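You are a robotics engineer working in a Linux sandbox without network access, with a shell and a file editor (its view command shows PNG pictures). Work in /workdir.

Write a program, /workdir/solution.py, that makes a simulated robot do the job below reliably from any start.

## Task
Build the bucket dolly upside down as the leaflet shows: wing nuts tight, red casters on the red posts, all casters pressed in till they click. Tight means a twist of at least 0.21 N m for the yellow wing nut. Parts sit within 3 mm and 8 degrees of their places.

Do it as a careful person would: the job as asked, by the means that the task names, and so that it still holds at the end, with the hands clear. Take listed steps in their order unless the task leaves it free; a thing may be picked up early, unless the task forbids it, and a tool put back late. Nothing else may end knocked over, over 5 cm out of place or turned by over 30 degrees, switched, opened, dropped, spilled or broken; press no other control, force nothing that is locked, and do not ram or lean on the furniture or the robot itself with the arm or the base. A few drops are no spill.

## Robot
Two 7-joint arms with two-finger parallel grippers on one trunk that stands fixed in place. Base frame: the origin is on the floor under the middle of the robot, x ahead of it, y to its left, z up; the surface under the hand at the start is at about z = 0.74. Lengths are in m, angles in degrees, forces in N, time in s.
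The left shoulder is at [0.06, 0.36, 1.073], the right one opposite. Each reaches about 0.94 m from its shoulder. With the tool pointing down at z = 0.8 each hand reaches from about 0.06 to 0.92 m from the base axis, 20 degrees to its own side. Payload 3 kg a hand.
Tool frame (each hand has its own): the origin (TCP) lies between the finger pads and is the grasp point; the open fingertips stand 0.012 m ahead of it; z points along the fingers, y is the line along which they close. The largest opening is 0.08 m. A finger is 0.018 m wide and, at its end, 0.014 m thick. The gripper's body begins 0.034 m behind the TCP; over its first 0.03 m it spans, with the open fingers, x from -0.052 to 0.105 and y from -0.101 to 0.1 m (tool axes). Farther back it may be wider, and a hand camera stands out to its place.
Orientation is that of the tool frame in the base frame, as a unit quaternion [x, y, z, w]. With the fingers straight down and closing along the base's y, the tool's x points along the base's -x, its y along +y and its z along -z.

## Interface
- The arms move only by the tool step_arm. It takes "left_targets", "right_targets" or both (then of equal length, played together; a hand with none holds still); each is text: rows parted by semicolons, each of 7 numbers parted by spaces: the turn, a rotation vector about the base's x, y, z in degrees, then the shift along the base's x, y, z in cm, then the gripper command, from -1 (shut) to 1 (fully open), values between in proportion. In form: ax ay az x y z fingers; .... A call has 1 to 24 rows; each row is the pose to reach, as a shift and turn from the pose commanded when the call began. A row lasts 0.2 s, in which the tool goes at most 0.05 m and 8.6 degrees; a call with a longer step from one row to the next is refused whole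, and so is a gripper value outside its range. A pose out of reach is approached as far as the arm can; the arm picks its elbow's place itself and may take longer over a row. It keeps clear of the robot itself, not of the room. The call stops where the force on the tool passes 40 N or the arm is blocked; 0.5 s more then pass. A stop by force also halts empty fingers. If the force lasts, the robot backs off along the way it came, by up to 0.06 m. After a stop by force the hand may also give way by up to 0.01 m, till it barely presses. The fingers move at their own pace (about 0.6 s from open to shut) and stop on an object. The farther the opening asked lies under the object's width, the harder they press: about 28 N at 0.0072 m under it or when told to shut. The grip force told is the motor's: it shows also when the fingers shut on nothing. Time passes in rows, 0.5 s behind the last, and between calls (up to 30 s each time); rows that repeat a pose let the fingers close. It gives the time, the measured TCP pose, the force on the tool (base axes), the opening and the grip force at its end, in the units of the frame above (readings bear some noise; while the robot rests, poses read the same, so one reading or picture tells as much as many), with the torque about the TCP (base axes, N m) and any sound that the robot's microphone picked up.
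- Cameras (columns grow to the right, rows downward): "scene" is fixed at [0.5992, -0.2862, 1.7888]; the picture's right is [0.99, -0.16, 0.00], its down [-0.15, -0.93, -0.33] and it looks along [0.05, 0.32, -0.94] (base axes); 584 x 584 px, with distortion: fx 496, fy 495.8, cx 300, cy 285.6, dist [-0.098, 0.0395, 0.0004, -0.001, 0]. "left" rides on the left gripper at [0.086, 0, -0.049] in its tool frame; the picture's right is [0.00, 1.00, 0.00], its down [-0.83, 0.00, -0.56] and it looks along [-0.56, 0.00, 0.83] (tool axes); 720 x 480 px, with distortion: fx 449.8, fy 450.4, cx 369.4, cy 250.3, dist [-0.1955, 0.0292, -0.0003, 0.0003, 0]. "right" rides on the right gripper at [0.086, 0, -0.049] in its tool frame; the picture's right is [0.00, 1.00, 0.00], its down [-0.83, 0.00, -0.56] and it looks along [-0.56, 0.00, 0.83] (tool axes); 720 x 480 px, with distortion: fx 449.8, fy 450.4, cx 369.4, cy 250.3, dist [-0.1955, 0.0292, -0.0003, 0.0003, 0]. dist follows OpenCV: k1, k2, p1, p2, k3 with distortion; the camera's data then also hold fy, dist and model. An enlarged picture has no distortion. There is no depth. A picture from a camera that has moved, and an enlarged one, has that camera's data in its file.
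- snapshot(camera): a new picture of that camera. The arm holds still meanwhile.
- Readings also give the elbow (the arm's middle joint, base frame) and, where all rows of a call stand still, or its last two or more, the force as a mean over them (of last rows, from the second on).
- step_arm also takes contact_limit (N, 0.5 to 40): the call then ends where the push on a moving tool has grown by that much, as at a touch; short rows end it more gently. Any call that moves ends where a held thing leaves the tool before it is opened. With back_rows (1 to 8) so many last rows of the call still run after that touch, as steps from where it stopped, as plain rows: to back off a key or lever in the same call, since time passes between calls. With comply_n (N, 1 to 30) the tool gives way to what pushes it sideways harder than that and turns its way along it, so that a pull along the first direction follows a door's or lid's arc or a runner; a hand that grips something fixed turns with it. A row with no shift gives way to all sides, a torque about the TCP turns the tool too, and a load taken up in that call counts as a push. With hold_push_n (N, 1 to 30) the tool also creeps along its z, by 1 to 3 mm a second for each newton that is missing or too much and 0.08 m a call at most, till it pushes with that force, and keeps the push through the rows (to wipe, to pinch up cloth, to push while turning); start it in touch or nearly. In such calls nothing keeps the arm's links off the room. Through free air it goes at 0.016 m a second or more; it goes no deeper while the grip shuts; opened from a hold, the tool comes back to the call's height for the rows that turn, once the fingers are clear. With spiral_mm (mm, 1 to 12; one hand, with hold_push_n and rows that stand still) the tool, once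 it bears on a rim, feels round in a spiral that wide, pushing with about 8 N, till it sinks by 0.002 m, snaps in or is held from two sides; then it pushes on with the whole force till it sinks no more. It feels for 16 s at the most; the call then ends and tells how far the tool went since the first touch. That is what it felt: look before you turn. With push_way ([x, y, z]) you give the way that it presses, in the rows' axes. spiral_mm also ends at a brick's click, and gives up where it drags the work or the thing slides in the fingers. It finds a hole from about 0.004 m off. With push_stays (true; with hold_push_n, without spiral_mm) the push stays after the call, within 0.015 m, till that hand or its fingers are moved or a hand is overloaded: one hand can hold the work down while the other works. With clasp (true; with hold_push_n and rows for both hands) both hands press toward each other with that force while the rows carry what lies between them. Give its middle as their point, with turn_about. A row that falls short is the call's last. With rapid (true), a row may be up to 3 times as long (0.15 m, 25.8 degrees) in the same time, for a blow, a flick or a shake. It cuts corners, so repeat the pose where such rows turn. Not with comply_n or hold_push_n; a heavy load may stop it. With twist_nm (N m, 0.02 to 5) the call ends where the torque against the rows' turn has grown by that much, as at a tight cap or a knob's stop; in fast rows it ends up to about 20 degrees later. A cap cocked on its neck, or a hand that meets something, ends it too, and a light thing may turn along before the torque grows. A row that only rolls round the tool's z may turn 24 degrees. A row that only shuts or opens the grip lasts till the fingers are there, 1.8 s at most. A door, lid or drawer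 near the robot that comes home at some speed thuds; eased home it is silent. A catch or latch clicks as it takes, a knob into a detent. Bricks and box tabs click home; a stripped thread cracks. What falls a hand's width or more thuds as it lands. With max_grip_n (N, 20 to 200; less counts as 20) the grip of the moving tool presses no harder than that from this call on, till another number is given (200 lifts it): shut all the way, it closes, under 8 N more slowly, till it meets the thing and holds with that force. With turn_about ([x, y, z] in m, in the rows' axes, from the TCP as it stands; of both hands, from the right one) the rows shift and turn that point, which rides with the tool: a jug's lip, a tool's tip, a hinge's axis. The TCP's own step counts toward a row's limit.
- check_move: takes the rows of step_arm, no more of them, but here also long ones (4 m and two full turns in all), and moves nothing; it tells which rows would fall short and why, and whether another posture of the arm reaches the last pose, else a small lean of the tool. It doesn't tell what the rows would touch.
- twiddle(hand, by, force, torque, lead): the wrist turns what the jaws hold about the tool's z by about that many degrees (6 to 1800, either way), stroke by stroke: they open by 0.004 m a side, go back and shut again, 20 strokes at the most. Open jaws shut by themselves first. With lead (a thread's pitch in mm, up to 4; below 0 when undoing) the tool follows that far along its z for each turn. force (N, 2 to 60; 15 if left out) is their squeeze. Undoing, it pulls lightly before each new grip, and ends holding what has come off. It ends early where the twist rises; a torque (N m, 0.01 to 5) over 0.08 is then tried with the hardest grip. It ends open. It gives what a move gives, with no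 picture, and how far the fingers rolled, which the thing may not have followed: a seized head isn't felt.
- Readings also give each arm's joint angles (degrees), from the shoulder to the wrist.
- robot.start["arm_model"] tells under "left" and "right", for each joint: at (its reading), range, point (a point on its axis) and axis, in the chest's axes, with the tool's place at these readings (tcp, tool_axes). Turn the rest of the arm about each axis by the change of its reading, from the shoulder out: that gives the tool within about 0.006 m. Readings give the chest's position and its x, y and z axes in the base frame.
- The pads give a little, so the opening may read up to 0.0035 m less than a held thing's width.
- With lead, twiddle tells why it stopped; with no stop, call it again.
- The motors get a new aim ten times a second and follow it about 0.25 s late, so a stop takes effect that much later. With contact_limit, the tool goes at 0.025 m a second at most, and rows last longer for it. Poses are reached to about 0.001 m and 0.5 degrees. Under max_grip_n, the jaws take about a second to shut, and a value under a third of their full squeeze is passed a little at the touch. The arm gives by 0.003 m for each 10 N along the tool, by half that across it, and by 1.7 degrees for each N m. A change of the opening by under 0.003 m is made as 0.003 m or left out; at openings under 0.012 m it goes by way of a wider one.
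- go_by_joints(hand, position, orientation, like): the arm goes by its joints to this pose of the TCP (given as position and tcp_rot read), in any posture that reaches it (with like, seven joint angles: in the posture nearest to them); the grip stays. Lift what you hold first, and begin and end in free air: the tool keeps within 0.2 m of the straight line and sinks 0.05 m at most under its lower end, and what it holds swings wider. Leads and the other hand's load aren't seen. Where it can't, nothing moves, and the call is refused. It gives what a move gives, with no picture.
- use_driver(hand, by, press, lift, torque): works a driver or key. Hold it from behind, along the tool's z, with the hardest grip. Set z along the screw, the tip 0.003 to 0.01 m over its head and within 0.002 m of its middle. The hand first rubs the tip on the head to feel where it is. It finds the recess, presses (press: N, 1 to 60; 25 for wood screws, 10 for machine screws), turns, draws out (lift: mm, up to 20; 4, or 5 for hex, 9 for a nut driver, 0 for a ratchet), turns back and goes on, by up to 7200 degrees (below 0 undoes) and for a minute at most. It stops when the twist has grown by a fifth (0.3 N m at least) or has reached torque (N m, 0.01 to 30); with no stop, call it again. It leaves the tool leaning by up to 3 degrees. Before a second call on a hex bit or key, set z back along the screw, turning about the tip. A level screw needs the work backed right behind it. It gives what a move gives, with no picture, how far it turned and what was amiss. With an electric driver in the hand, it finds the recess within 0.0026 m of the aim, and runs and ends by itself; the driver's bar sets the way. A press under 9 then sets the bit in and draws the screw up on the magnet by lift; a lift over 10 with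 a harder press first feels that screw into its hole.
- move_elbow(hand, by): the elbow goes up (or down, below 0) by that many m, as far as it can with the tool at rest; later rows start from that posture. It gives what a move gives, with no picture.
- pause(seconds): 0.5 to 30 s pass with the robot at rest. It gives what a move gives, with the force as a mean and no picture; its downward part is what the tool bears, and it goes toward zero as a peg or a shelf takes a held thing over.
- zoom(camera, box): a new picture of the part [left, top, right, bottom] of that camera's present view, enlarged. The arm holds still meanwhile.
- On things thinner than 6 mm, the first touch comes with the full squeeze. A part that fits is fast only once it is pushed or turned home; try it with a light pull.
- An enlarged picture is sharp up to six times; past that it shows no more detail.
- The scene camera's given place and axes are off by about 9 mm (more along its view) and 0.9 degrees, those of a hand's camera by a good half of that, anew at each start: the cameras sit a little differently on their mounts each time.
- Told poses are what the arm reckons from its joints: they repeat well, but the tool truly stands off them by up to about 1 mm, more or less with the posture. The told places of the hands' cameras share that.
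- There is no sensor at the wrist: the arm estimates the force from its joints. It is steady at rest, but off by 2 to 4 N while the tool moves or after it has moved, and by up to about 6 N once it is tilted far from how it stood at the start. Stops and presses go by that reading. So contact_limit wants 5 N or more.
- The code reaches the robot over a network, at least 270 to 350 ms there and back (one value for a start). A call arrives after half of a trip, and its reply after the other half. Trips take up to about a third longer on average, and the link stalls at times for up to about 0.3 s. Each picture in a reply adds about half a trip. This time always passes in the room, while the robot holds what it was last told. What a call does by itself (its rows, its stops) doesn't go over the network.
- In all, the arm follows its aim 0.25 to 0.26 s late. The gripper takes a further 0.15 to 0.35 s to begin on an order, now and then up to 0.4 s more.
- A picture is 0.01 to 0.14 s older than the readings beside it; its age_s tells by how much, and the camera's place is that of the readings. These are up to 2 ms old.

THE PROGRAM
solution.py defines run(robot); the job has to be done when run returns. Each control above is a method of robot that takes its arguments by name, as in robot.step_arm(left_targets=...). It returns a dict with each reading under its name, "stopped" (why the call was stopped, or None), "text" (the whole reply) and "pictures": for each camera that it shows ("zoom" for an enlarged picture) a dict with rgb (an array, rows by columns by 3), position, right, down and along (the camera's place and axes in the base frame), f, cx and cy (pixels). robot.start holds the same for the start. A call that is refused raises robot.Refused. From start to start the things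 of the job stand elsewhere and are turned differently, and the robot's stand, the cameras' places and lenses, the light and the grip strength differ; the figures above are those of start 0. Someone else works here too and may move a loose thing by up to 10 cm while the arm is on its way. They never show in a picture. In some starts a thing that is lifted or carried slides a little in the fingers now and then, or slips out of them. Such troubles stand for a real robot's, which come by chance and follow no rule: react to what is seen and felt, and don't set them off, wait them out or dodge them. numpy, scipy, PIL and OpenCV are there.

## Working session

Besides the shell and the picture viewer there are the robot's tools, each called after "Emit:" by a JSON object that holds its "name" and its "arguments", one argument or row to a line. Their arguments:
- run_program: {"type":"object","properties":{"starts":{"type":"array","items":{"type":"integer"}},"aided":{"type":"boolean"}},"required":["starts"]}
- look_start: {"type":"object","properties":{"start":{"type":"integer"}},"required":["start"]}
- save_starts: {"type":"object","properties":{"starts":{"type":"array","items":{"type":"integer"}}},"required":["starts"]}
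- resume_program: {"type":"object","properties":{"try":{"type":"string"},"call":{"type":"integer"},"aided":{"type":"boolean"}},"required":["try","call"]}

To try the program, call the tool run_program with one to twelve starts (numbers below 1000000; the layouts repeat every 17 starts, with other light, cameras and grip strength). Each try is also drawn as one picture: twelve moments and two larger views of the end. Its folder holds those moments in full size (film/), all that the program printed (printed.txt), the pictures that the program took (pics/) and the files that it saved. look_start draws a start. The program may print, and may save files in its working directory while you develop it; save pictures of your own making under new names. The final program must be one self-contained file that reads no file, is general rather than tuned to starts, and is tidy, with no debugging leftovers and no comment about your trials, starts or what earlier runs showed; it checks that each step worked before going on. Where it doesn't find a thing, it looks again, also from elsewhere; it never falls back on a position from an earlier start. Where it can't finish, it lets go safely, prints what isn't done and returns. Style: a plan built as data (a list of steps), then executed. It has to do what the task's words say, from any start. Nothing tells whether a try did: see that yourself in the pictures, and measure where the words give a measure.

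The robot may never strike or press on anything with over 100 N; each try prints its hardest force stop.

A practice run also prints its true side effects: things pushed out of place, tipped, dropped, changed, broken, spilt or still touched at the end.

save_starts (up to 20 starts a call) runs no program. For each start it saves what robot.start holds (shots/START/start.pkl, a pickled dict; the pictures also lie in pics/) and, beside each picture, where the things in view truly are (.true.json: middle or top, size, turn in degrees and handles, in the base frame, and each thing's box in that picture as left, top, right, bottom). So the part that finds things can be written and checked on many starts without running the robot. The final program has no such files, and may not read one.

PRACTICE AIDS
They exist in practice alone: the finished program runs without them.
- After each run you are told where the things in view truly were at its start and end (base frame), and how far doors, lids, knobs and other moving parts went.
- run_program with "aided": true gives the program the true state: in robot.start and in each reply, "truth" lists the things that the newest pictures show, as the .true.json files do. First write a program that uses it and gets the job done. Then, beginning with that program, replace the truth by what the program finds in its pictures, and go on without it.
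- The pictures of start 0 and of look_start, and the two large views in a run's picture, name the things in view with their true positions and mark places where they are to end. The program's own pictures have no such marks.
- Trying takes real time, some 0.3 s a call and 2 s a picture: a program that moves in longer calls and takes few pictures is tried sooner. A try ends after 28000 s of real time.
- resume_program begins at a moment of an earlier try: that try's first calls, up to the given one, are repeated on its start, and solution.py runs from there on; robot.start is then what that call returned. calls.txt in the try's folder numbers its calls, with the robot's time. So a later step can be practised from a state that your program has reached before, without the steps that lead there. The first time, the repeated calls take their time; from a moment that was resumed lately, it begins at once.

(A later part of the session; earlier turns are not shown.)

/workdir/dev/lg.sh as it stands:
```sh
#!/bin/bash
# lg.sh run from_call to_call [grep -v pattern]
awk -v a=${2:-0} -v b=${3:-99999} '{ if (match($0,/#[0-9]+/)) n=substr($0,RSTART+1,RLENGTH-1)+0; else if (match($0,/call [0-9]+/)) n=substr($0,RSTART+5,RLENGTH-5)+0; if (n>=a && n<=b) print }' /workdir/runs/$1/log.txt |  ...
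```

View /workdir/dev/v.png

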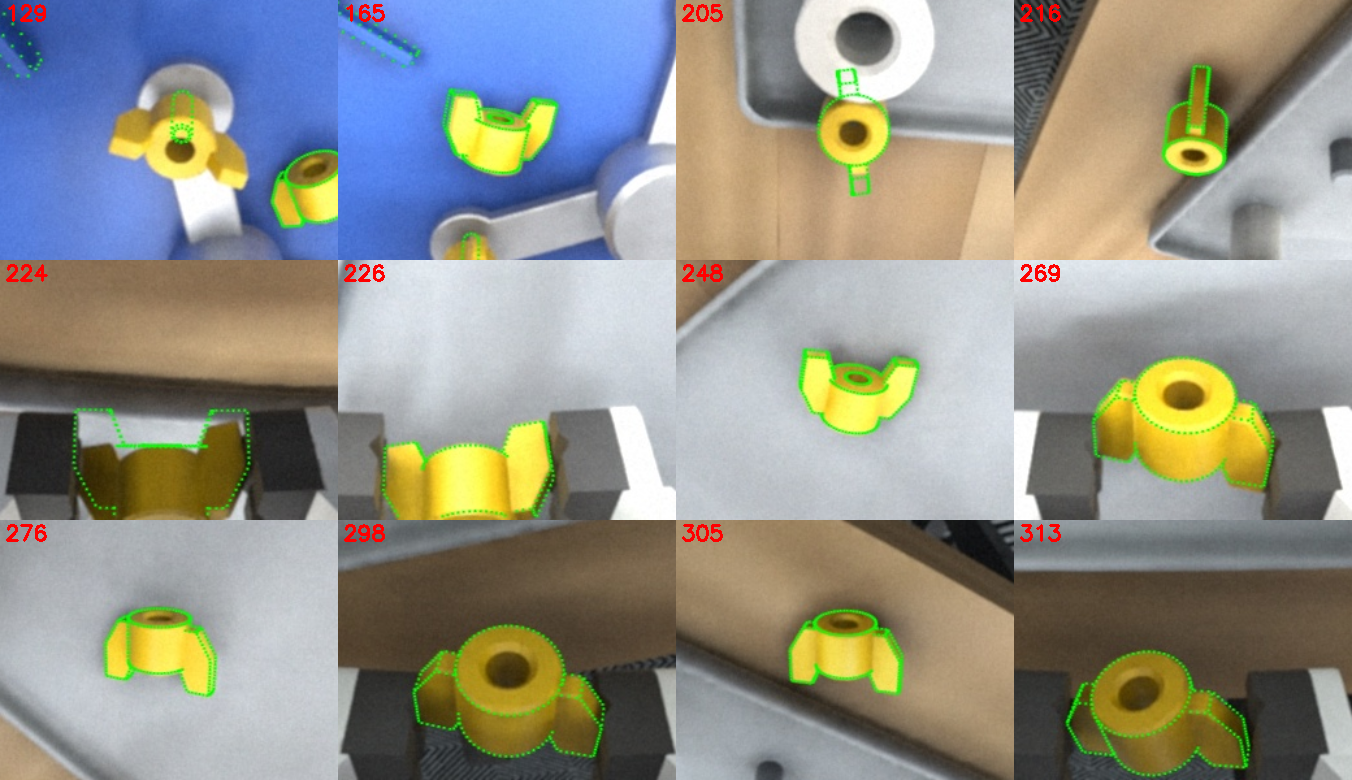

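```bash
cd /workdir; for s in 136 140; do echo "### $s"; W=170 dev/lg.sh 027_start$s 20 135 "review\|get clear\|go_b\|find the parts\|mount\|calib" | sed 's/joints.*//' | awk '/lay the brace/{exit} {print}' | grep -v "seek .* [1-5] \[\[.*\], \[" | head -48; done
```

```text
### 136
  seek brace 1 [[795.0, 270.0, 759.0, 0]] [1s]
== bring far parts nearer [call 30, t 78, real 228, cpu 45]
  pick red caster c19.6 w50/78 r (0.901,-0.281,0.763) lean 18@16 tw -129 bend 42 sl 6 part [920.7, -256.0, 755.3] yaw -44.5 tilt 80.9 [12s]
  pick red caster c19.6 w50/78 r (0.901,-0.281,0.763) lean 18@16 tw -129 bend 42 sl 6 part [920.7, -256.0, 755.3] yaw -44.5 tilt 80.9 [1s]
  seen red caster q 0.94 [920.4, -254.3, 757.0] yaw -45.3 tilt 80.5  hand yaw 175.6
  pick red caster c17.7 w50/78 r (0.901,-0.279,0.765) lean 17@14 tw -128 bend 43 sl 6 part [920.4, -254.3, 757.0] yaw -45.3 tilt 80.5 [1s]
    #35 step r 7 {cl: 8.0}   p [0.9012, -0.2781, 0.7638] yaw 175.6 F [0.0, -0.3, -0.4] Tz 0.31 w 0.08
    shut w 0.0703 F [0.0, -0.5, -0.4]
  TROUBLE the red caster isn't in the fingers as meant
== bring far parts nearer [call 44, t 137, real 333, cpu 70]
  pick red caster c23.0 w50/78 r (0.902,-0.280,0.763) lean 17@15 tw -128 bend 43 sl 5 part [921.1, -254.9, 755.1] yaw -44.7 tilt 80.6 [4s]
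  pick red caster c23.0 w50/78 r (0.902,-0.280,0.763) lean 17@15 tw -128 bend 43 sl 5 part [921.1, -254.9, 755.1] yaw -44.7 tilt 80.6 [1s]
  seen red caster q 0.95 [921.0, -253.3, 757.1] yaw -45.2 tilt 80.4  hand yaw 175.7
  pick red caster c20.8 w50/56 r (0.903,-0.288,0.771) lean 21@13 tw -157 bend 36 sl 14 part [921.0, -253.3, 757.1] yaw -45.2 tilt 80.4 [1s]
    #49 step r 7 {cl: 8.0}   p [0.9022, -0.2882, 0.7708] yaw -156.8 F [-0.7, -0.8, 0.3] Tz 0.31 w 0.0563
    shut w 0.0366 F [1.3, -0.3, 6.6]
  TROUBLE the red caster isn't in the fingers as meant
== bring far parts nearer [call 58, t 182, real 420, cpu 86]
  pick red caster c23.6 w50/78 r (0.903,-0.281,0.763) lean 19@10 tw -122 bend 39 sl 8 part [925.1, -257.7, 756.2] yaw -48.9 tilt 81.9 [3s]
  pick red caster c23.6 w50/78 r (0.903,-0.281,0.763) lean 19@10 tw -122 bend 39 sl 8 part [925.1, -257.7, 756.2] yaw -48.9 tilt 81.9 [1s]
  seen red caster q 0.93 [925.0, -256.9, 757.1] yaw -49.8 tilt 81.3  hand yaw 171.1
  pick red caster c21.8 w50/78 r (0.903,-0.280,0.764) lean 19@8 tw -121 bend 40 sl 8 part [925.0, -256.9, 757.1] yaw -49.8 tilt 81.3 [1s]
    #63 step r 7 {cl: 8.0}   p [0.9044, -0.2787, 0.7653] yaw 170.6 F [-0.6, -0.8, 0.1] Tz 0.28 w 0.0776
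    shut w 0.0703 F [-0.3, -0.9, -0.2]
  TROUBLE the red caster isn't in the fingers as meant
== bring far parts nearer [call 72, t 225, real 499, cpu 101]
  pick red caster c24.9 w50/57 r (0.906,-0.295,0.765) lean 40@44 tw 161 bend 32 sl 18 part [926.1, -257.2, 754.8] yaw -49.0 tilt 81.8 [4s]
  pick red caster c24.9 w50/57 r (0.906,-0.295,0.765) lean 40@44 tw 161 bend 32 sl 18 part [926.1, -257.2, 754.8] yaw -49.0 tilt 81.8 [1s]
  seen red caster q 0.90 [925.9, -255.5, 757.4] yaw -49.6 tilt 81.5  hand yaw -152.3
  pick red caster c23.1 w50/57 r (0.906,-0.292,0.768) lean 32@49 tw 158 bend 41 sl 9 part [925.9, -255.5, 757.4] yaw -49.6 tilt 81.5 [1s]
    #78 step r 7 {cl: 8.0}   p [0.9057, -0.2918, 0.768] yaw -135.8 F [-1.7, -2.0, 0.1] Tz 0.43 w 0.0573
    shut w 0.0495 F [-2.0, -2.3, -0.1]
  grasped w 0.0495 f 38.6 
  place a cup c9.7 r (0.778,-0.242,0.816) lean 50@75 tw -79 bend 52 sl 98 t0 [2s]
  held q 0.84 turn [14.2, 1.0, 13.8] shift [3.6, 1.4, -3.7]  
  place a cup c7.7 r (0.779,-0.235,0.816) lean 51@64 tw -81 bend 43 sl 115 t0 [0s]
    #86 step r 7 {cl: 8.0}   p [0.7797, -0.2351, 0.8171] yaw 65.6 F [-2.0, -2.8, -1.7] Tz 0.55 w 0.0495
  seen red caster q 0.88 [793.4, -235.3, 775.0] yaw 134.1 tilt 0.1  hand yaw 65.5
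== bring far parts nearer [call 89, t 296, real 641, cpu 132]
== draw the base within reach [call 89, t 296, real 641, cpu 132]
  shift [-0.075  0.04   0.   ]
  pick base c2.1 w34/47 r (0.607,0.018,0.801) lean 0@2 tw 1 bend 39 sl 139 part [737.3, -16.5, 739.6] yaw 3.4 tilt 0.0 [0s]
  seen base q 0.75 [737.5, -18.2, 739.7] yaw 3.4 tilt 0.0  hand yaw 78.1
  pick base c0.6 w34/47 r (0.607,0.016,0.801) lean 0@15 tw 1 bend 39 sl 140 part [737.5, -18.2, 739.7] yaw 3.4 tilt 0.0 [0s]
  shift [-0.075  0.04   0.   ]
    #93 step r 7 {cl: 8.0}   p [0.6071, 0.0163, 0.8006] yaw 78.6 F [-1.0, -0.9, -0.1] Tz 0.14 w 0.0475
    shut w 0.0328 F [-1.0, -1.0, -0.1]
  grasped w 0.0328 f 39.1 
### 140
  seek brace 1 [[794.0, 120.0, 759.0, 0]] [1s]
== bring far parts nearer [call 31, t 79, real 206, cpu 44]
  pick red caster c17.5 w10/16 r (0.877,-0.459,0.767) lean 10@19 tw 19 bend 54 sl 5 part [898.7, -453.3, 759.0] yaw 106.1 tilt 90.4 [14s]
  pick red caster c17.5 w10/16 r (0.877,-0.459,0.767) lean 10@19 tw 19 bend 54 sl 5 part [898.7, -453.3, 759.0] yaw 106.1 tilt 90.4 [1s]
  seen red caster q 0.87 [899.1, -453.9, 755.3] yaw 105.7 tilt 90.3  hand yaw 16.1
  pick red caster c17.5 w10/16 r (0.877,-0.460,0.769) lean 10@14 tw 19 bend 52 sl 7 part [899.1, -453.9, 755.3] yaw 105.7 tilt 90.3 [1s]
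    #36 step r 7 {cl: 8.0}   p [0.8771, -0.4607, 0.7687] yaw 15.7 F [0.6, 1.5, 0.1] Tz 0.33 w 0.016
    shut w 0.0081 F [0.8, 0.9, 0.0]
  grasped w 0.0081 f 38.9 
    #38 step r 5 {} STOP 5 (right hand): the held thing left the tool  p [0.8771, -0.4612, 0.8039] yaw 15.6 F [0.7, -0.1, -0.2] Tz 0.26 w 0.0
  TROUBLE STOP 5 (right hand): the held thing left the tool
    shut w 0.0 F [1.4, -0.7, 0.7]
    shut w 0.0 F [1.5, -0.7, 0.8]
  seek nut 1 [] [3s]
  seek red caster 1 [[925.0, -435.0, 755.0, 91]] [1s]
== bring far parts nearer [call 46, t 133, real 341, cpu 72]
  pick red caster c20.0 w50/62 r (0.923,-0.437,0.763) lean 30@-7 tw -140 bend 26 sl 10 part [895.5, -459.1, 755.2] yaw 109.4 tilt 91.0 [3s]
  pick red caster c20.0 w50/62 r (0.923,-0.437,0.763) lean 30@-7 tw -140 bend 26 sl 10 part [895.5, -459.1, 755.2] yaw 109.4 tilt 91.0 [1s]
  seen red caster q 0.91 [894.2, -457.8, 754.9] yaw 109.3 tilt 90.8  hand yaw -179.2
  pick red caster c18.1 w50/62 r (0.922,-0.436,0.762) lean 30@-6 tw -140 bend 25 sl 11 part [894.2, -457.8, 754.9] yaw 109.3 tilt 90.8 [1s]
    #51 step r 7 {cl: 8.0}   p [0.9215, -0.4355, 0.7623] yaw -179.2 F [1.3, 2.0, 0.3] Tz -0.03 w 0.0621
    shut w 0.049 F [1.0, 1.9, 0.2]
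  grasped w 0.049 f 38.8 
    #53 step r 5 {} STOP 5 (right hand): the held thing left the tool  p [0.9219, -0.4351, 0.7927] yaw -179.2 F [0.8, 0.9, -0.3] Tz 0.1 w 0.0
  TROUBLE STOP 5 (right hand): the held thing left the tool
    shut w 0.0 F [0.4, 0.9, -0.1]
    shut w 0.0 F [0.5, 0.9, 0.1]
  seek nut 1 [] [3s]
  seek red caster 1 [[926.0, -440.0, 755.0, 90]] [1s]
== bring far parts nearer [call 62, t 179, real 425, cpu 91]
  pick red caster c19.3 w50/56 r (0.922,-0.442,0.766) lean 30@18 tw 5 bend 33 sl 5 part [895.1, -463.9, 755.4] yaw 107.8 tilt 90.4 [3s]
  pick red caster c19.3 w50/56 r (0.922,-0.442,0.766) lean 30@18 tw 5 bend 33 sl 5 part [895.1, -463.9, 755.4] yaw 107.8 tilt 90.4 [1s]
  seen red caster q 0.86 [894.2, -462.6, 755.0] yaw 107.5 tilt 90.2  hand yaw 18.0
  pick red caster c18.7 w50/56 r (0.926,-0.439,0.768) lean 30@17 tw 7 bend 34 sl 3 part [894.2, -462.6, 755.0] yaw 107.5 tilt 90.2 [1s]
    #67 step r 7 {cl: 8.0}   p [0.9275, -0.4376, 0.7684] yaw 17.9 F [0.4, 0.4, -0.4] Tz 0.15 w 0.0564
    shut w 0.0489 F [0.8, 1.2, -0.4]
  grasped w 0.0489 f 39.2 
  place a free spot c19.5 r (0.790,-0.533,0.769) lean 29@15 tw -24 bend 16 sl 105 t91 [3s]
  held q 0.73 turn [-0.6, -0.1, -1.2] shift [0.9, -0.5, -1.2]  
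    #73 step r 1 {cl: 6}   p [0.7927, -0.5326, 0.7693] yaw 13.5 F [1.9, -0.6, -0.5] Tz 0.24 w 0.0489
  seen red caster q 0.83 [756.5, -555.1, 755.5] yaw 104.5 tilt 90.1  hand yaw 13.5
== bring far parts nearer [call 76, t 232, real 527, cpu 107]
== draw the base within reach [call 76, t 232, real 527, cpu 107]
  shift [-0.02  0.    0.  ]
  pick base c3.0 w34/47 r (0.585,-0.093,0.801) lean 0@-106 tw 6 bend 30 sl 214 part [701.7, -161.1, 739.9] yaw -84.4 tilt 0.0 [0s]
  seen base q 0.80 [701.6, -160.7, 740.0] yaw -84.4 tilt 0.0  hand yaw 65.7
  pick base c1.4 w34/47 r (0.585,-0.092,0.801) lean 0@-105 tw 6 bend 30 sl 214 part [701.6, -160.7, 740.0] yaw -84.4 tilt 0.0 [0s]
  shift [-0.02  0.    0.  ]
```

```bash
cd /workdir; n=$(grep -n "fell short" runs/027_start135/log.txt | head -1 | cut -d: -f1); sed -n "$((n-9)),$((n+9))p" runs/027_start135/log.txt | grep -v "snapshot\|zoom" | sed 's/left_ft_force.*left_joint/J/' | cut -c1-230; n=$(grep -n "left the tool" runs/027_start135/log.txt | head -1 | cut -d: -f1); sed -n "$((n-7)),$((n+16))p" runs/027_start135/log.txt | grep -v "snapshot\|zoom\|review" | cut -c1-170; n=$(grep -n "as meant" runs/027_start130/log.txt | head -1 | cut -d: -f1); sed -n "$((n-7)),$((n+16))p" runs/027_start130/log.txt | grep -v "snapshot\|zoom\|review" | cut -c1-170
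```

```text
    #135 step l 4 {'hold_push_n': 21.0}   p [0.7223, -0.0932, 0.8023] yaw -37.8 F [-8.6, 5.2, 20.5] Tz -0.02 w 0.0149
    #136 step l 16 {'twist_nm': 0.3, 'hold_push_n': 21.0}   p [0.7238, -0.0945, 0.8014] yaw 140.6 F [-0.1, -1.8, 19.0] Tz -0.01 w 0.0145
  review base:0.74 | base [665.2, -92.7, 739.3] yaw -92.4 tilt 0.0 [1s]
  seen nut q 0.90 [723.1, -94.9, 781.5] yaw 147.7 tilt 0.1  hand yaw 140.5
    #142 step l 4 {'contact_limit': 8.0}   p [0.7233, -0.0949, 0.8015] yaw -32.6 F [-2.4, -0.3, -1.3] Tz 0.04 w 0.0376
    shut w 0.0149 F [-1.9, 0.2, -1.0]
    #144 step l 4 {'hold_push_n': 21.0}   p [0.7241, -0.0954, 0.8015] yaw -32.6 F [-8.2, 4.2, 16.3] Tz -0.04 w 0.0149
      TEXT time_s: 391.6 | left_position: [0.7241, -0.0954, 0.8015] | left_tcp_rot: [0.281, 0.96, -0.002, 0.003] | J angles: [34.5, 80.2, -0.2, 27.5, 0.3, 71.9, 1.7] | left_elbow: [0.3289, 0.1761, 1.0459] | left hand out of reach,
  TROUBLE the left arm fell short
== get clear [call 144, t 392, real 857, cpu 98]
== find the parts [call 146, t 395, real 863, cpu 98]
    #148 go_b l 1 {'hand': 'left', 'like': [0.0, 14.0, 0.0, 108.0, 0.0, 58.0, -45.0]}   p [0.6797, 0.3603, 1.0301] yaw -44.8 F [-2.6, 0.3, -1.6] Tz -0.08 w 0.0238 J [1.3, 14.4, -1.4, 105.8, 0.3, 59.9, -45.0]
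== tighten wing nut 1 [call 153, t 404, real 895, cpu 109]
  room right -83 217
  seen red caster q 0.84 [886.8, -287.5, 767.7] yaw -176.9 tilt 94.7  hand yaw 78.8
  pick red caster c14.3 w50/56 r (0.871,-0.253,0.772) lean 13@53 tw -34 bend 52 sl 11 part [886.8, -287.5, 767.7] yaw -176.9 tilt 94.7 [1s]
    #399 step r 7 {'contact_limit': 8.0}   p [0.8713, -0.253, 0.7715] yaw 78.3 F [-2.1, 0.8, -0.2] Tz -0.15 w 0.0561
    shut w 0.0483 F [-2.3, 0.6, 0.0]
  grasped w 0.0483 f 35.8 joints [-11.0, 79.0, 37.0, 46.0, -32.0, 54.0, -65.0]
    #401 step r 5 {} stopped in row 4 (right hand): the held thing left the tool; the commanded pose is now the measured one  p [0.8713, -0.2526, 0.7999] yaw 78.3 F [-2.1
  TROUBLE stopped in row 4 (right hand): the held thing left the tool; the commanded pose is now the measured one
== get clear [call 401, t 1063, real 2220, cpu 251]
    shut w 0.0 F [-1.7, 1.4, 0.2]
    shut w 0.0 F [-1.7, 1.3, 0.3]
== find the parts [call 404, t 1067, real 2226, cpu 251]
    #406 go_b r 1 {'hand': 'right', 'like': [-25.0, -33.0, -23.0, 147.0, -14.0, 65.0, 11.0]}   p [0.3, -0.6504, 1.0801] yaw -49.8 F [-2.2, -0.2, 1.0] Tz -0.04 w 0.0 J [-2
  seek red caster 1 [[874.0, -253.0, 761.0, 94]] [1s]
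== stand the casters in the sockets, red on red [call 410, t 1074, real 2274, cpu 267]
  pick red caster c17.6 w10/19 r (0.886,-0.311,0.770) lean 21@23 tw -66 bend 33 sl 29 part [887.1, -289.6, 764.7] yaw 180.0 tilt 93.5 [5s]
    #411 go_b r 1 {'hand': 'right', 'like': [0.0, 14.0, 0.0, 108.0, 0.0, 58.0, -45.0]}   p [0.6799, -0.3592, 1.0294] yaw 44.9 F [-2.2, 1.1, -0.3] Tz -0.19 w 0.0 J [-0.8, 
  pick nut c1.6 w16/25 l (0.700,0.280,0.757) lean 0@-168 tw -20 bend 33 sl 151 part [700.2, 280.3, 739.8] yaw 108.1 tilt 0.2 [1s]
  seen nut q 0.90 [700.4, 279.3, 739.7] yaw 107.2 tilt 0.2  hand yaw -72.0
  pick nut c0.6 w16/25 l (0.700,0.281,0.757) lean 10@-74 tw -38 bend 29 sl 161 part [700.4, 279.3, 739.7] yaw 107.2 tilt 0.2 [0s]
    #64 step l 7 {'contact_limit': 8.0}   p [0.6997, 0.2792, 0.757] yaw -72.9 F [1.4, 0.2, 0.4] Tz 0.02 w 0.0249
    shut w 0.0 F [1.6, 0.2, 0.6]
  TROUBLE the nut isn't in the fingers as meant
== get clear [call 65, t 193, real 474, cpu 83]
    shut w 0.0 F [1.6, 0.2, 0.7]
== find the parts [call 67, t 196, real 478, cpu 83]
  seek nut 1 [[622.0, 340.0, 746.0, 0]] [4s]
== set the wing nuts on the studs [call 72, t 200, real 516, cpu 97]
  pick nut c1.8 w16/25 l (0.622,0.340,0.757) lean 0@-8 tw -39 bend 23 sl 233 part [622.3, 339.8, 740.0] yaw 94.2 tilt 0.0 [1s]
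    #73 go_b l 1 {'hand': 'left', 'like': [0.0, 14.0, 0.0, 108.0, 0.0, 58.0, -45.0]}   p [0.68, 0.3589, 1.0301] yaw -45.0 F [0.2, -0.1, -1.4] Tz 0.06 w 0.0 J [0.1, 14.4, 
  seen nut q 0.86 [622.9, 339.5, 739.9] yaw 94.7 tilt 0.2  hand yaw -85.7
  pick nut c0.1 w16/25 l (0.623,0.339,0.757) lean 0@66 tw -38 bend 23 sl 232 part [622.9, 339.5, 739.9] yaw 94.7 tilt 0.2 [0s]
    #77 step l 7 {'contact_limit': 8.0}   p [0.6232, 0.3395, 0.7579] yaw -85.7 F [0.5, 0.7, -0.5] Tz -0.05 w 0.0251
```

```bash
cd /workdir; ls; wc -l src/*.py; ls dev | head -80; cat dev/build.sh
```

```text
dev
log.txt
pics
runs
shots
solution.py
src
start0
   100 src/a_geom.py
   135 src/b_shape.py
   199 src/c_parts.py
   104 src/d_view.py
   129 src/e_fit.py
   147 src/f_search.py
   221 src/g_arm.py
   329 src/h_world.py
   395 src/i_plan.py
   552 src/j_job.py
  2311 total
build.sh
cal014.pkl
cam0.pkl
collect.py
common.py
dims.py
dims2.py
dims3.py
e1.py
e10.py
e11.py
e12.py
e13.py
e14.py
e2.py
e3.py
e4.py
e5.py
e6.py
e7.py
e8.py
e9.py
lg.sh
mini.py
mini2.py
mkw.py
mont.py
sc0.png
sc1.png
sc2.png
short.sh
sim_a.txt
sim_b.txt
sub.py
t1.py
t10.py
t11.py
t12.py
t13.py
t14.py
t15.py
t16.py
t17.py
t18.py
t19.py
t2.py
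t20.py
t21.py
t22.py
t23.py
t24.py
t25.py
t26.py
t27.py
t28.py
t29.py
t3.py
t30.py
t4.py
t5.py
t6.py
t7.py
t8.py
t9.py
tab.py
v.png
v1.png
v2.png
world0.pkl
world1.pkl
world10.pkl
world11.pkl
world12.pkl
world13.pkl
world14.pkl
world15.pkl
world16.pkl
world2.pkl
world3.pkl
world4.pkl
#!/bin/bash
# usage: build.sh [RESUME state] [STOP step prefix] [max troubles] [verbose]
cd /workdir; (cat src/[a-j]_*.py; echo; echo "RESUME, STOP, MAX_TROUBLES, VERBOSE = '$1', '$2', ${3:-4}, ${4:-0}"; echo "SKIP = [k for k in '$SKIP'.split(',') if k]"; cat dev/wrap.py) > solution.py; OMP_NUM_THREADS=1 python -c "import solution" && echo built
```

```bash
cd /workdir; cat src/a_*.py src/b_*.py
```

```text
"""Builds the bucket dolly: brace, wing nuts, caster sockets and casters on the upturned base."""
import contextlib
import functools
import itertools
from collections import Counter, namedtuple
from dataclasses import dataclass

import cv2
import numpy as np
from scipy import ndimage, optimize
from scipy.spatial.transform import Rotation

MM = 1e-3
X, Y, Z = np.eye(3)


# ---------------------------------------------------------------- poses (4 x 4 matrices)

def pose(rotation=None, position=(0, 0, 0)):
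    out = np.eye(4)
    if rotation is not None:
        out[:3, :3] = rotation
    out[:3, 3] = position
    return out


def turn(axis, degrees):
    return Rotation.from_rotvec(np.asarray(axis, float) * degrees, degrees=True).as_matrix()


def spin(axis, degrees):
    return pose(turn(axis, degrees))


def shift(x=0.0, y=0.0, z=0.0):
    return pose(None, (x, y, z))


def inverse(p):
    return pose(p[:3, :3].T, -p[:3, :3].T @ p[:3, 3])


def apply(p, points):
    return np.asarray(points) @ p[:3, :3].T + p[:3, 3]


def small_motion(six):
    """The pose for a rotation vector (radians) followed by a shift."""
    return pose(Rotation.from_rotvec(six[:3]).as_matrix(), six[3:])


def six_of(p):
    return np.r_[Rotation.from_matrix(p[:3, :3]).as_rotvec(), p[:3, 3]]


def unit(v):
    v = np.asarray(v, float)
    return v / np.maximum(np.linalg.norm(v, axis=-1, keepdims=True), 1e-12)


def length(v):
    return float(np.linalg.norm(v))


def angle_between(a, b):
    return float(np.degrees(np.arccos(np.clip(unit(a) @ unit(b), -1, 1))))


def turn_between(a, b):
    """Degrees from one pose's orientation to another's."""
    return float(np.degrees(np.arccos(np.clip((np.sum(a[:3, :3] * b[:3, :3]) - 1) / 2, -1, 1))))


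def aligning(a, b):
    """The smallest rotation that takes direction a to direction b."""
    axis = np.cross(a, b)
    if length(axis) < 1e-9:
        axis = np.cross(a, X if abs(a[0]) < 0.9 else Y)
    return turn(unit(axis), angle_between(a, b))


def heading(v):
    return float(np.degrees(np.arctan2(v[1], v[0])))


def toward(degrees):
    return turn(Z, degrees)[:, 0]


def wrapped(degrees, period=360.0):
    return (degrees + period / 2) % period - period / 2


def blend(a, b, share):
    rotation = Rotation.from_matrix(b[:3, :3] @ a[:3, :3].T).as_rotvec() * share
    return pose(Rotation.from_rotvec(rotation).as_matrix() @ a[:3, :3], a[:3, 3] + share * (b[:3, 3] - a[:3, 3]))


def tilt(p):
    return angle_between(p[:3, 2], Z)

# ---------------------------------------------------------------- shapes made of convex solids

COLOURS = ("grey", "white", "red", "blue", "yellow", "teal")


class Solid:
    """A convex solid, given as a stack of polygons in mm. A bore only lends its rims as edges."""

    def __init__(self, rings, colour, at=None, bore=False):
        rings = np.asarray(rings, float) * MM
        self.rings = rings if at is None else apply(at, rings)
        self.colour, self.bore = COLOURS.index(colour), bore
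        v = self.rings
        onward = np.roll(v, -1, axis=1) - v
        self.sides = unit(np.cross(onward[:-1] + onward[1:], v[1:] - v[:-1]))
        self.axis = unit(np.cross(onward[0, 0], onward[0, 1]))
        self.normals = np.vstack([self.sides.reshape(-1, 3), -self.axis, self.axis])
        self.offsets = np.sum(self.normals * np.vstack([v[:-1].reshape(-1, 3), v[0, 0], v[-1, 0]]), axis=1)

    def edges(self):
        """Both ends of each edge and the normals of the two faces that meet there."""
        v, cap = self.rings, np.tile(self.axis, (1, self.rings.shape[1], 1))
        if self.bore:
            return [a.reshape(-1, 3) for a in (v[-1], np.roll(v[-1], -1, axis=0), cap, cap)]
        faces = np.vstack([-cap, self.sides, cap])
        around = v, np.roll(v, -1, axis=1), faces[:-1], faces[1:]
        upward = v[:-1], v[1:], self.sides, np.roll(self.sides, 1, axis=1)
        return [np.vstack([a.reshape(-1, 3), b.reshape(-1, 3)]) for a, b in zip(around, upward)]


def lathe(profile, colour, at=None, sides=28, bore=False):
    """A turned solid from (radius, height) pairs, bottom first."""
    a = np.arange(sides) * 2 * np.pi / sides
    swell = 2 / (1 + np.cos(np.pi / sides))
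    return Solid([np.c_[swell * r * np.cos(a), swell * r * np.sin(a), np.full(sides, h)] for r, h in profile],
                 colour, at, bore)


def bore(radius, height, colour, at=None):
    return lathe([(radius, height - 1), (radius, height)], colour, at, bore=True)


def prism(polygon, low, high, colour, at=None):
    """A counterclockwise polygon drawn out along z."""
    return Solid([[(x, y, h) for x, y in polygon] for h in (low, high)], colour, at)


def block(xs, ys, zs, colour, at=None):
    return prism([(xs[0], ys[0]), (xs[1], ys[0]), (xs[1], ys[1]), (xs[0], ys[1])], *zs, colour, at)


def sphere_points(count):
    z = 1 - (2 * np.arange(count) + 1) / count
    around = np.arange(count) * np.pi * (3 - np.sqrt(5))
    return np.c_[np.sqrt(1 - z * z) * np.cos(around), np.sqrt(1 - z * z) * np.sin(around), z]


def evenly(items, count):
    return items[np.linspace(0, len(items) - 1, count).round().astype(int)]


SIGHT_LINES = sphere_points(300)
Sight = namedtuple("Sight", "edge along face colour")


class Shape:
    """A union of convex solids, with points strewn along its edges. The first solid is its core."""

    def __init__(self, solids, spacing):
        self.solids = [s for s in solids if not s.bore]
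        self.core = solids[0].rings.mean(axis=(0, 1))
        self.sights = {}
        self.normals = np.vstack([s.normals for s in self.solids])
        self.offsets = np.concatenate([s.offsets for s in self.solids])
        self.firsts = np.cumsum([0] + [len(s.offsets) for s in self.solids[:-1]])
        self.corners = np.vstack([s.rings.reshape(-1, 3) for s in self.solids])
        self.middle = (self.corners.min(axis=0) + self.corners.max(axis=0)) / 2
        self.radius = np.linalg.norm(self.corners - self.middle, axis=1).max()
        per_solid = [s.edges() for s in solids]
        a, b, left, right = (np.vstack(column) for column in zip(*per_solid))
        owner = np.concatenate([np.full(len(e[0]), i) for i, e in enumerate(per_solid)])
        counts = np.maximum(1, np.round(np.linalg.norm(b - a, axis=1) / (spacing * MM))).astype(int)
        edge = np.repeat(np.arange(len(a)), counts)
        share = np.concatenate([(np.arange(n) + 0.5) / n for n in counts])
        points = a[edge] + share[:, None] * (b - a)[edge]
        rim = np.array([s.bore for s in solids])[owner[edge]]
        sharp = np.sum(left[edge] * right[edge], axis=1) < 0.85
        across, out = 0.3 * MM * unit(left - right)[edge], 0.3 * MM * unit(left + right)[edge]
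        flush = sharp & ((self.depth(points + across) > 0) | (self.depth(points - across) > 0))
        keep = rim | ~((flush & (self.depth(points + out) < 0)) | (self.depth(points) > 0.1 * MM))
        self.edge, self.share = edge[keep], share[keep]
        self.points, self.rim, self.sharp = points[keep], rim[keep], sharp[keep]
        self.along, self.left, self.right = unit(b - a)[self.edge], left[self.edge], right[self.edge]
        self.colour = np.array([s.colour for s in solids])[owner[self.edge]]

    def depth(self, points):
        """How far each point lies inside the shape (below zero: outside)."""
        return np.minimum.reduceat(self.offsets - points @ self.normals.T, self.firsts, axis=1).max(axis=1)

    def cast(self, origins, ways, swell=0.0):
        """After what share of its way each ray meets each solid (infinite where it doesn't)."""
        rate = ways @ self.normals.T
        t = (self.offsets + swell - origins @ self.normals.T) / np.where(np.abs(rate) < 1e-12, 1e-12, rate)
        enter = np.maximum.reduceat(np.where(rate <= -1e-12, t, 0.0), self.firsts, axis=1).clip(0)
        leave = np.minimum.reduceat(np.where(rate > -1e-12, t, np.inf), self.firsts, axis=1)
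        return np.where(leave > enter, enter, np.inf)

    def hides(self, points, eye, swell=-0.15 * MM):
        """Whether the shape lies between each point and the eye."""
        return (self.cast(points, eye - points, swell) < 1).any(axis=1)

    def seen_edges(self, eye):
        """The edge points in sight, and for outline points the direction that leads off the shape."""
        look = eye - self.points
        left, right = np.sum(self.left * look, axis=1) > 0, np.sum(self.right * look, axis=1) > 0
        index = np.flatnonzero((left != right) | (left & (self.sharp | self.rim)))
        lift = np.where(self.rim[index], 1.5 * MM, 0.0)[:, None] * self.left[index]
        index = index[~self.hides(self.points[index] + lift, eye)]
        return index, (left != right)[index, None] * unit(self.left[index] + self.right[index])

    def sight(self, line):
        """A few edge and face points that show from afar along one of SIGHT_LINES."""
        if line not in self.sights:
            way = SIGHT_LINES[line]
            index = evenly(self.seen_edges(self.middle + way)[0], 72)
            frame = aligning(Z, way)
            flat = (self.corners - self.middle) @ frame
            lattice = itertools.product(*(np.linspace(flat[:, k].min(), flat[:, k].max(), 16)[1:-1] for k in (0, 1)), [1])
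            origins = self.middle + np.array(list(lattice)) @ frame.T
            t = self.cast(origins, np.tile(-way, (len(origins), 1)))
            hit = evenly(np.flatnonzero(t.min(axis=1) < 2), 28)
            self.sights[line] = Sight(self.points[index], self.along[index], origins[hit] - t[hit].min(axis=1)[:, None] * way,
                                      np.array([self.solids[k].colour for k in t[hit].argmin(axis=1)]))
        return self.sights[line]
```

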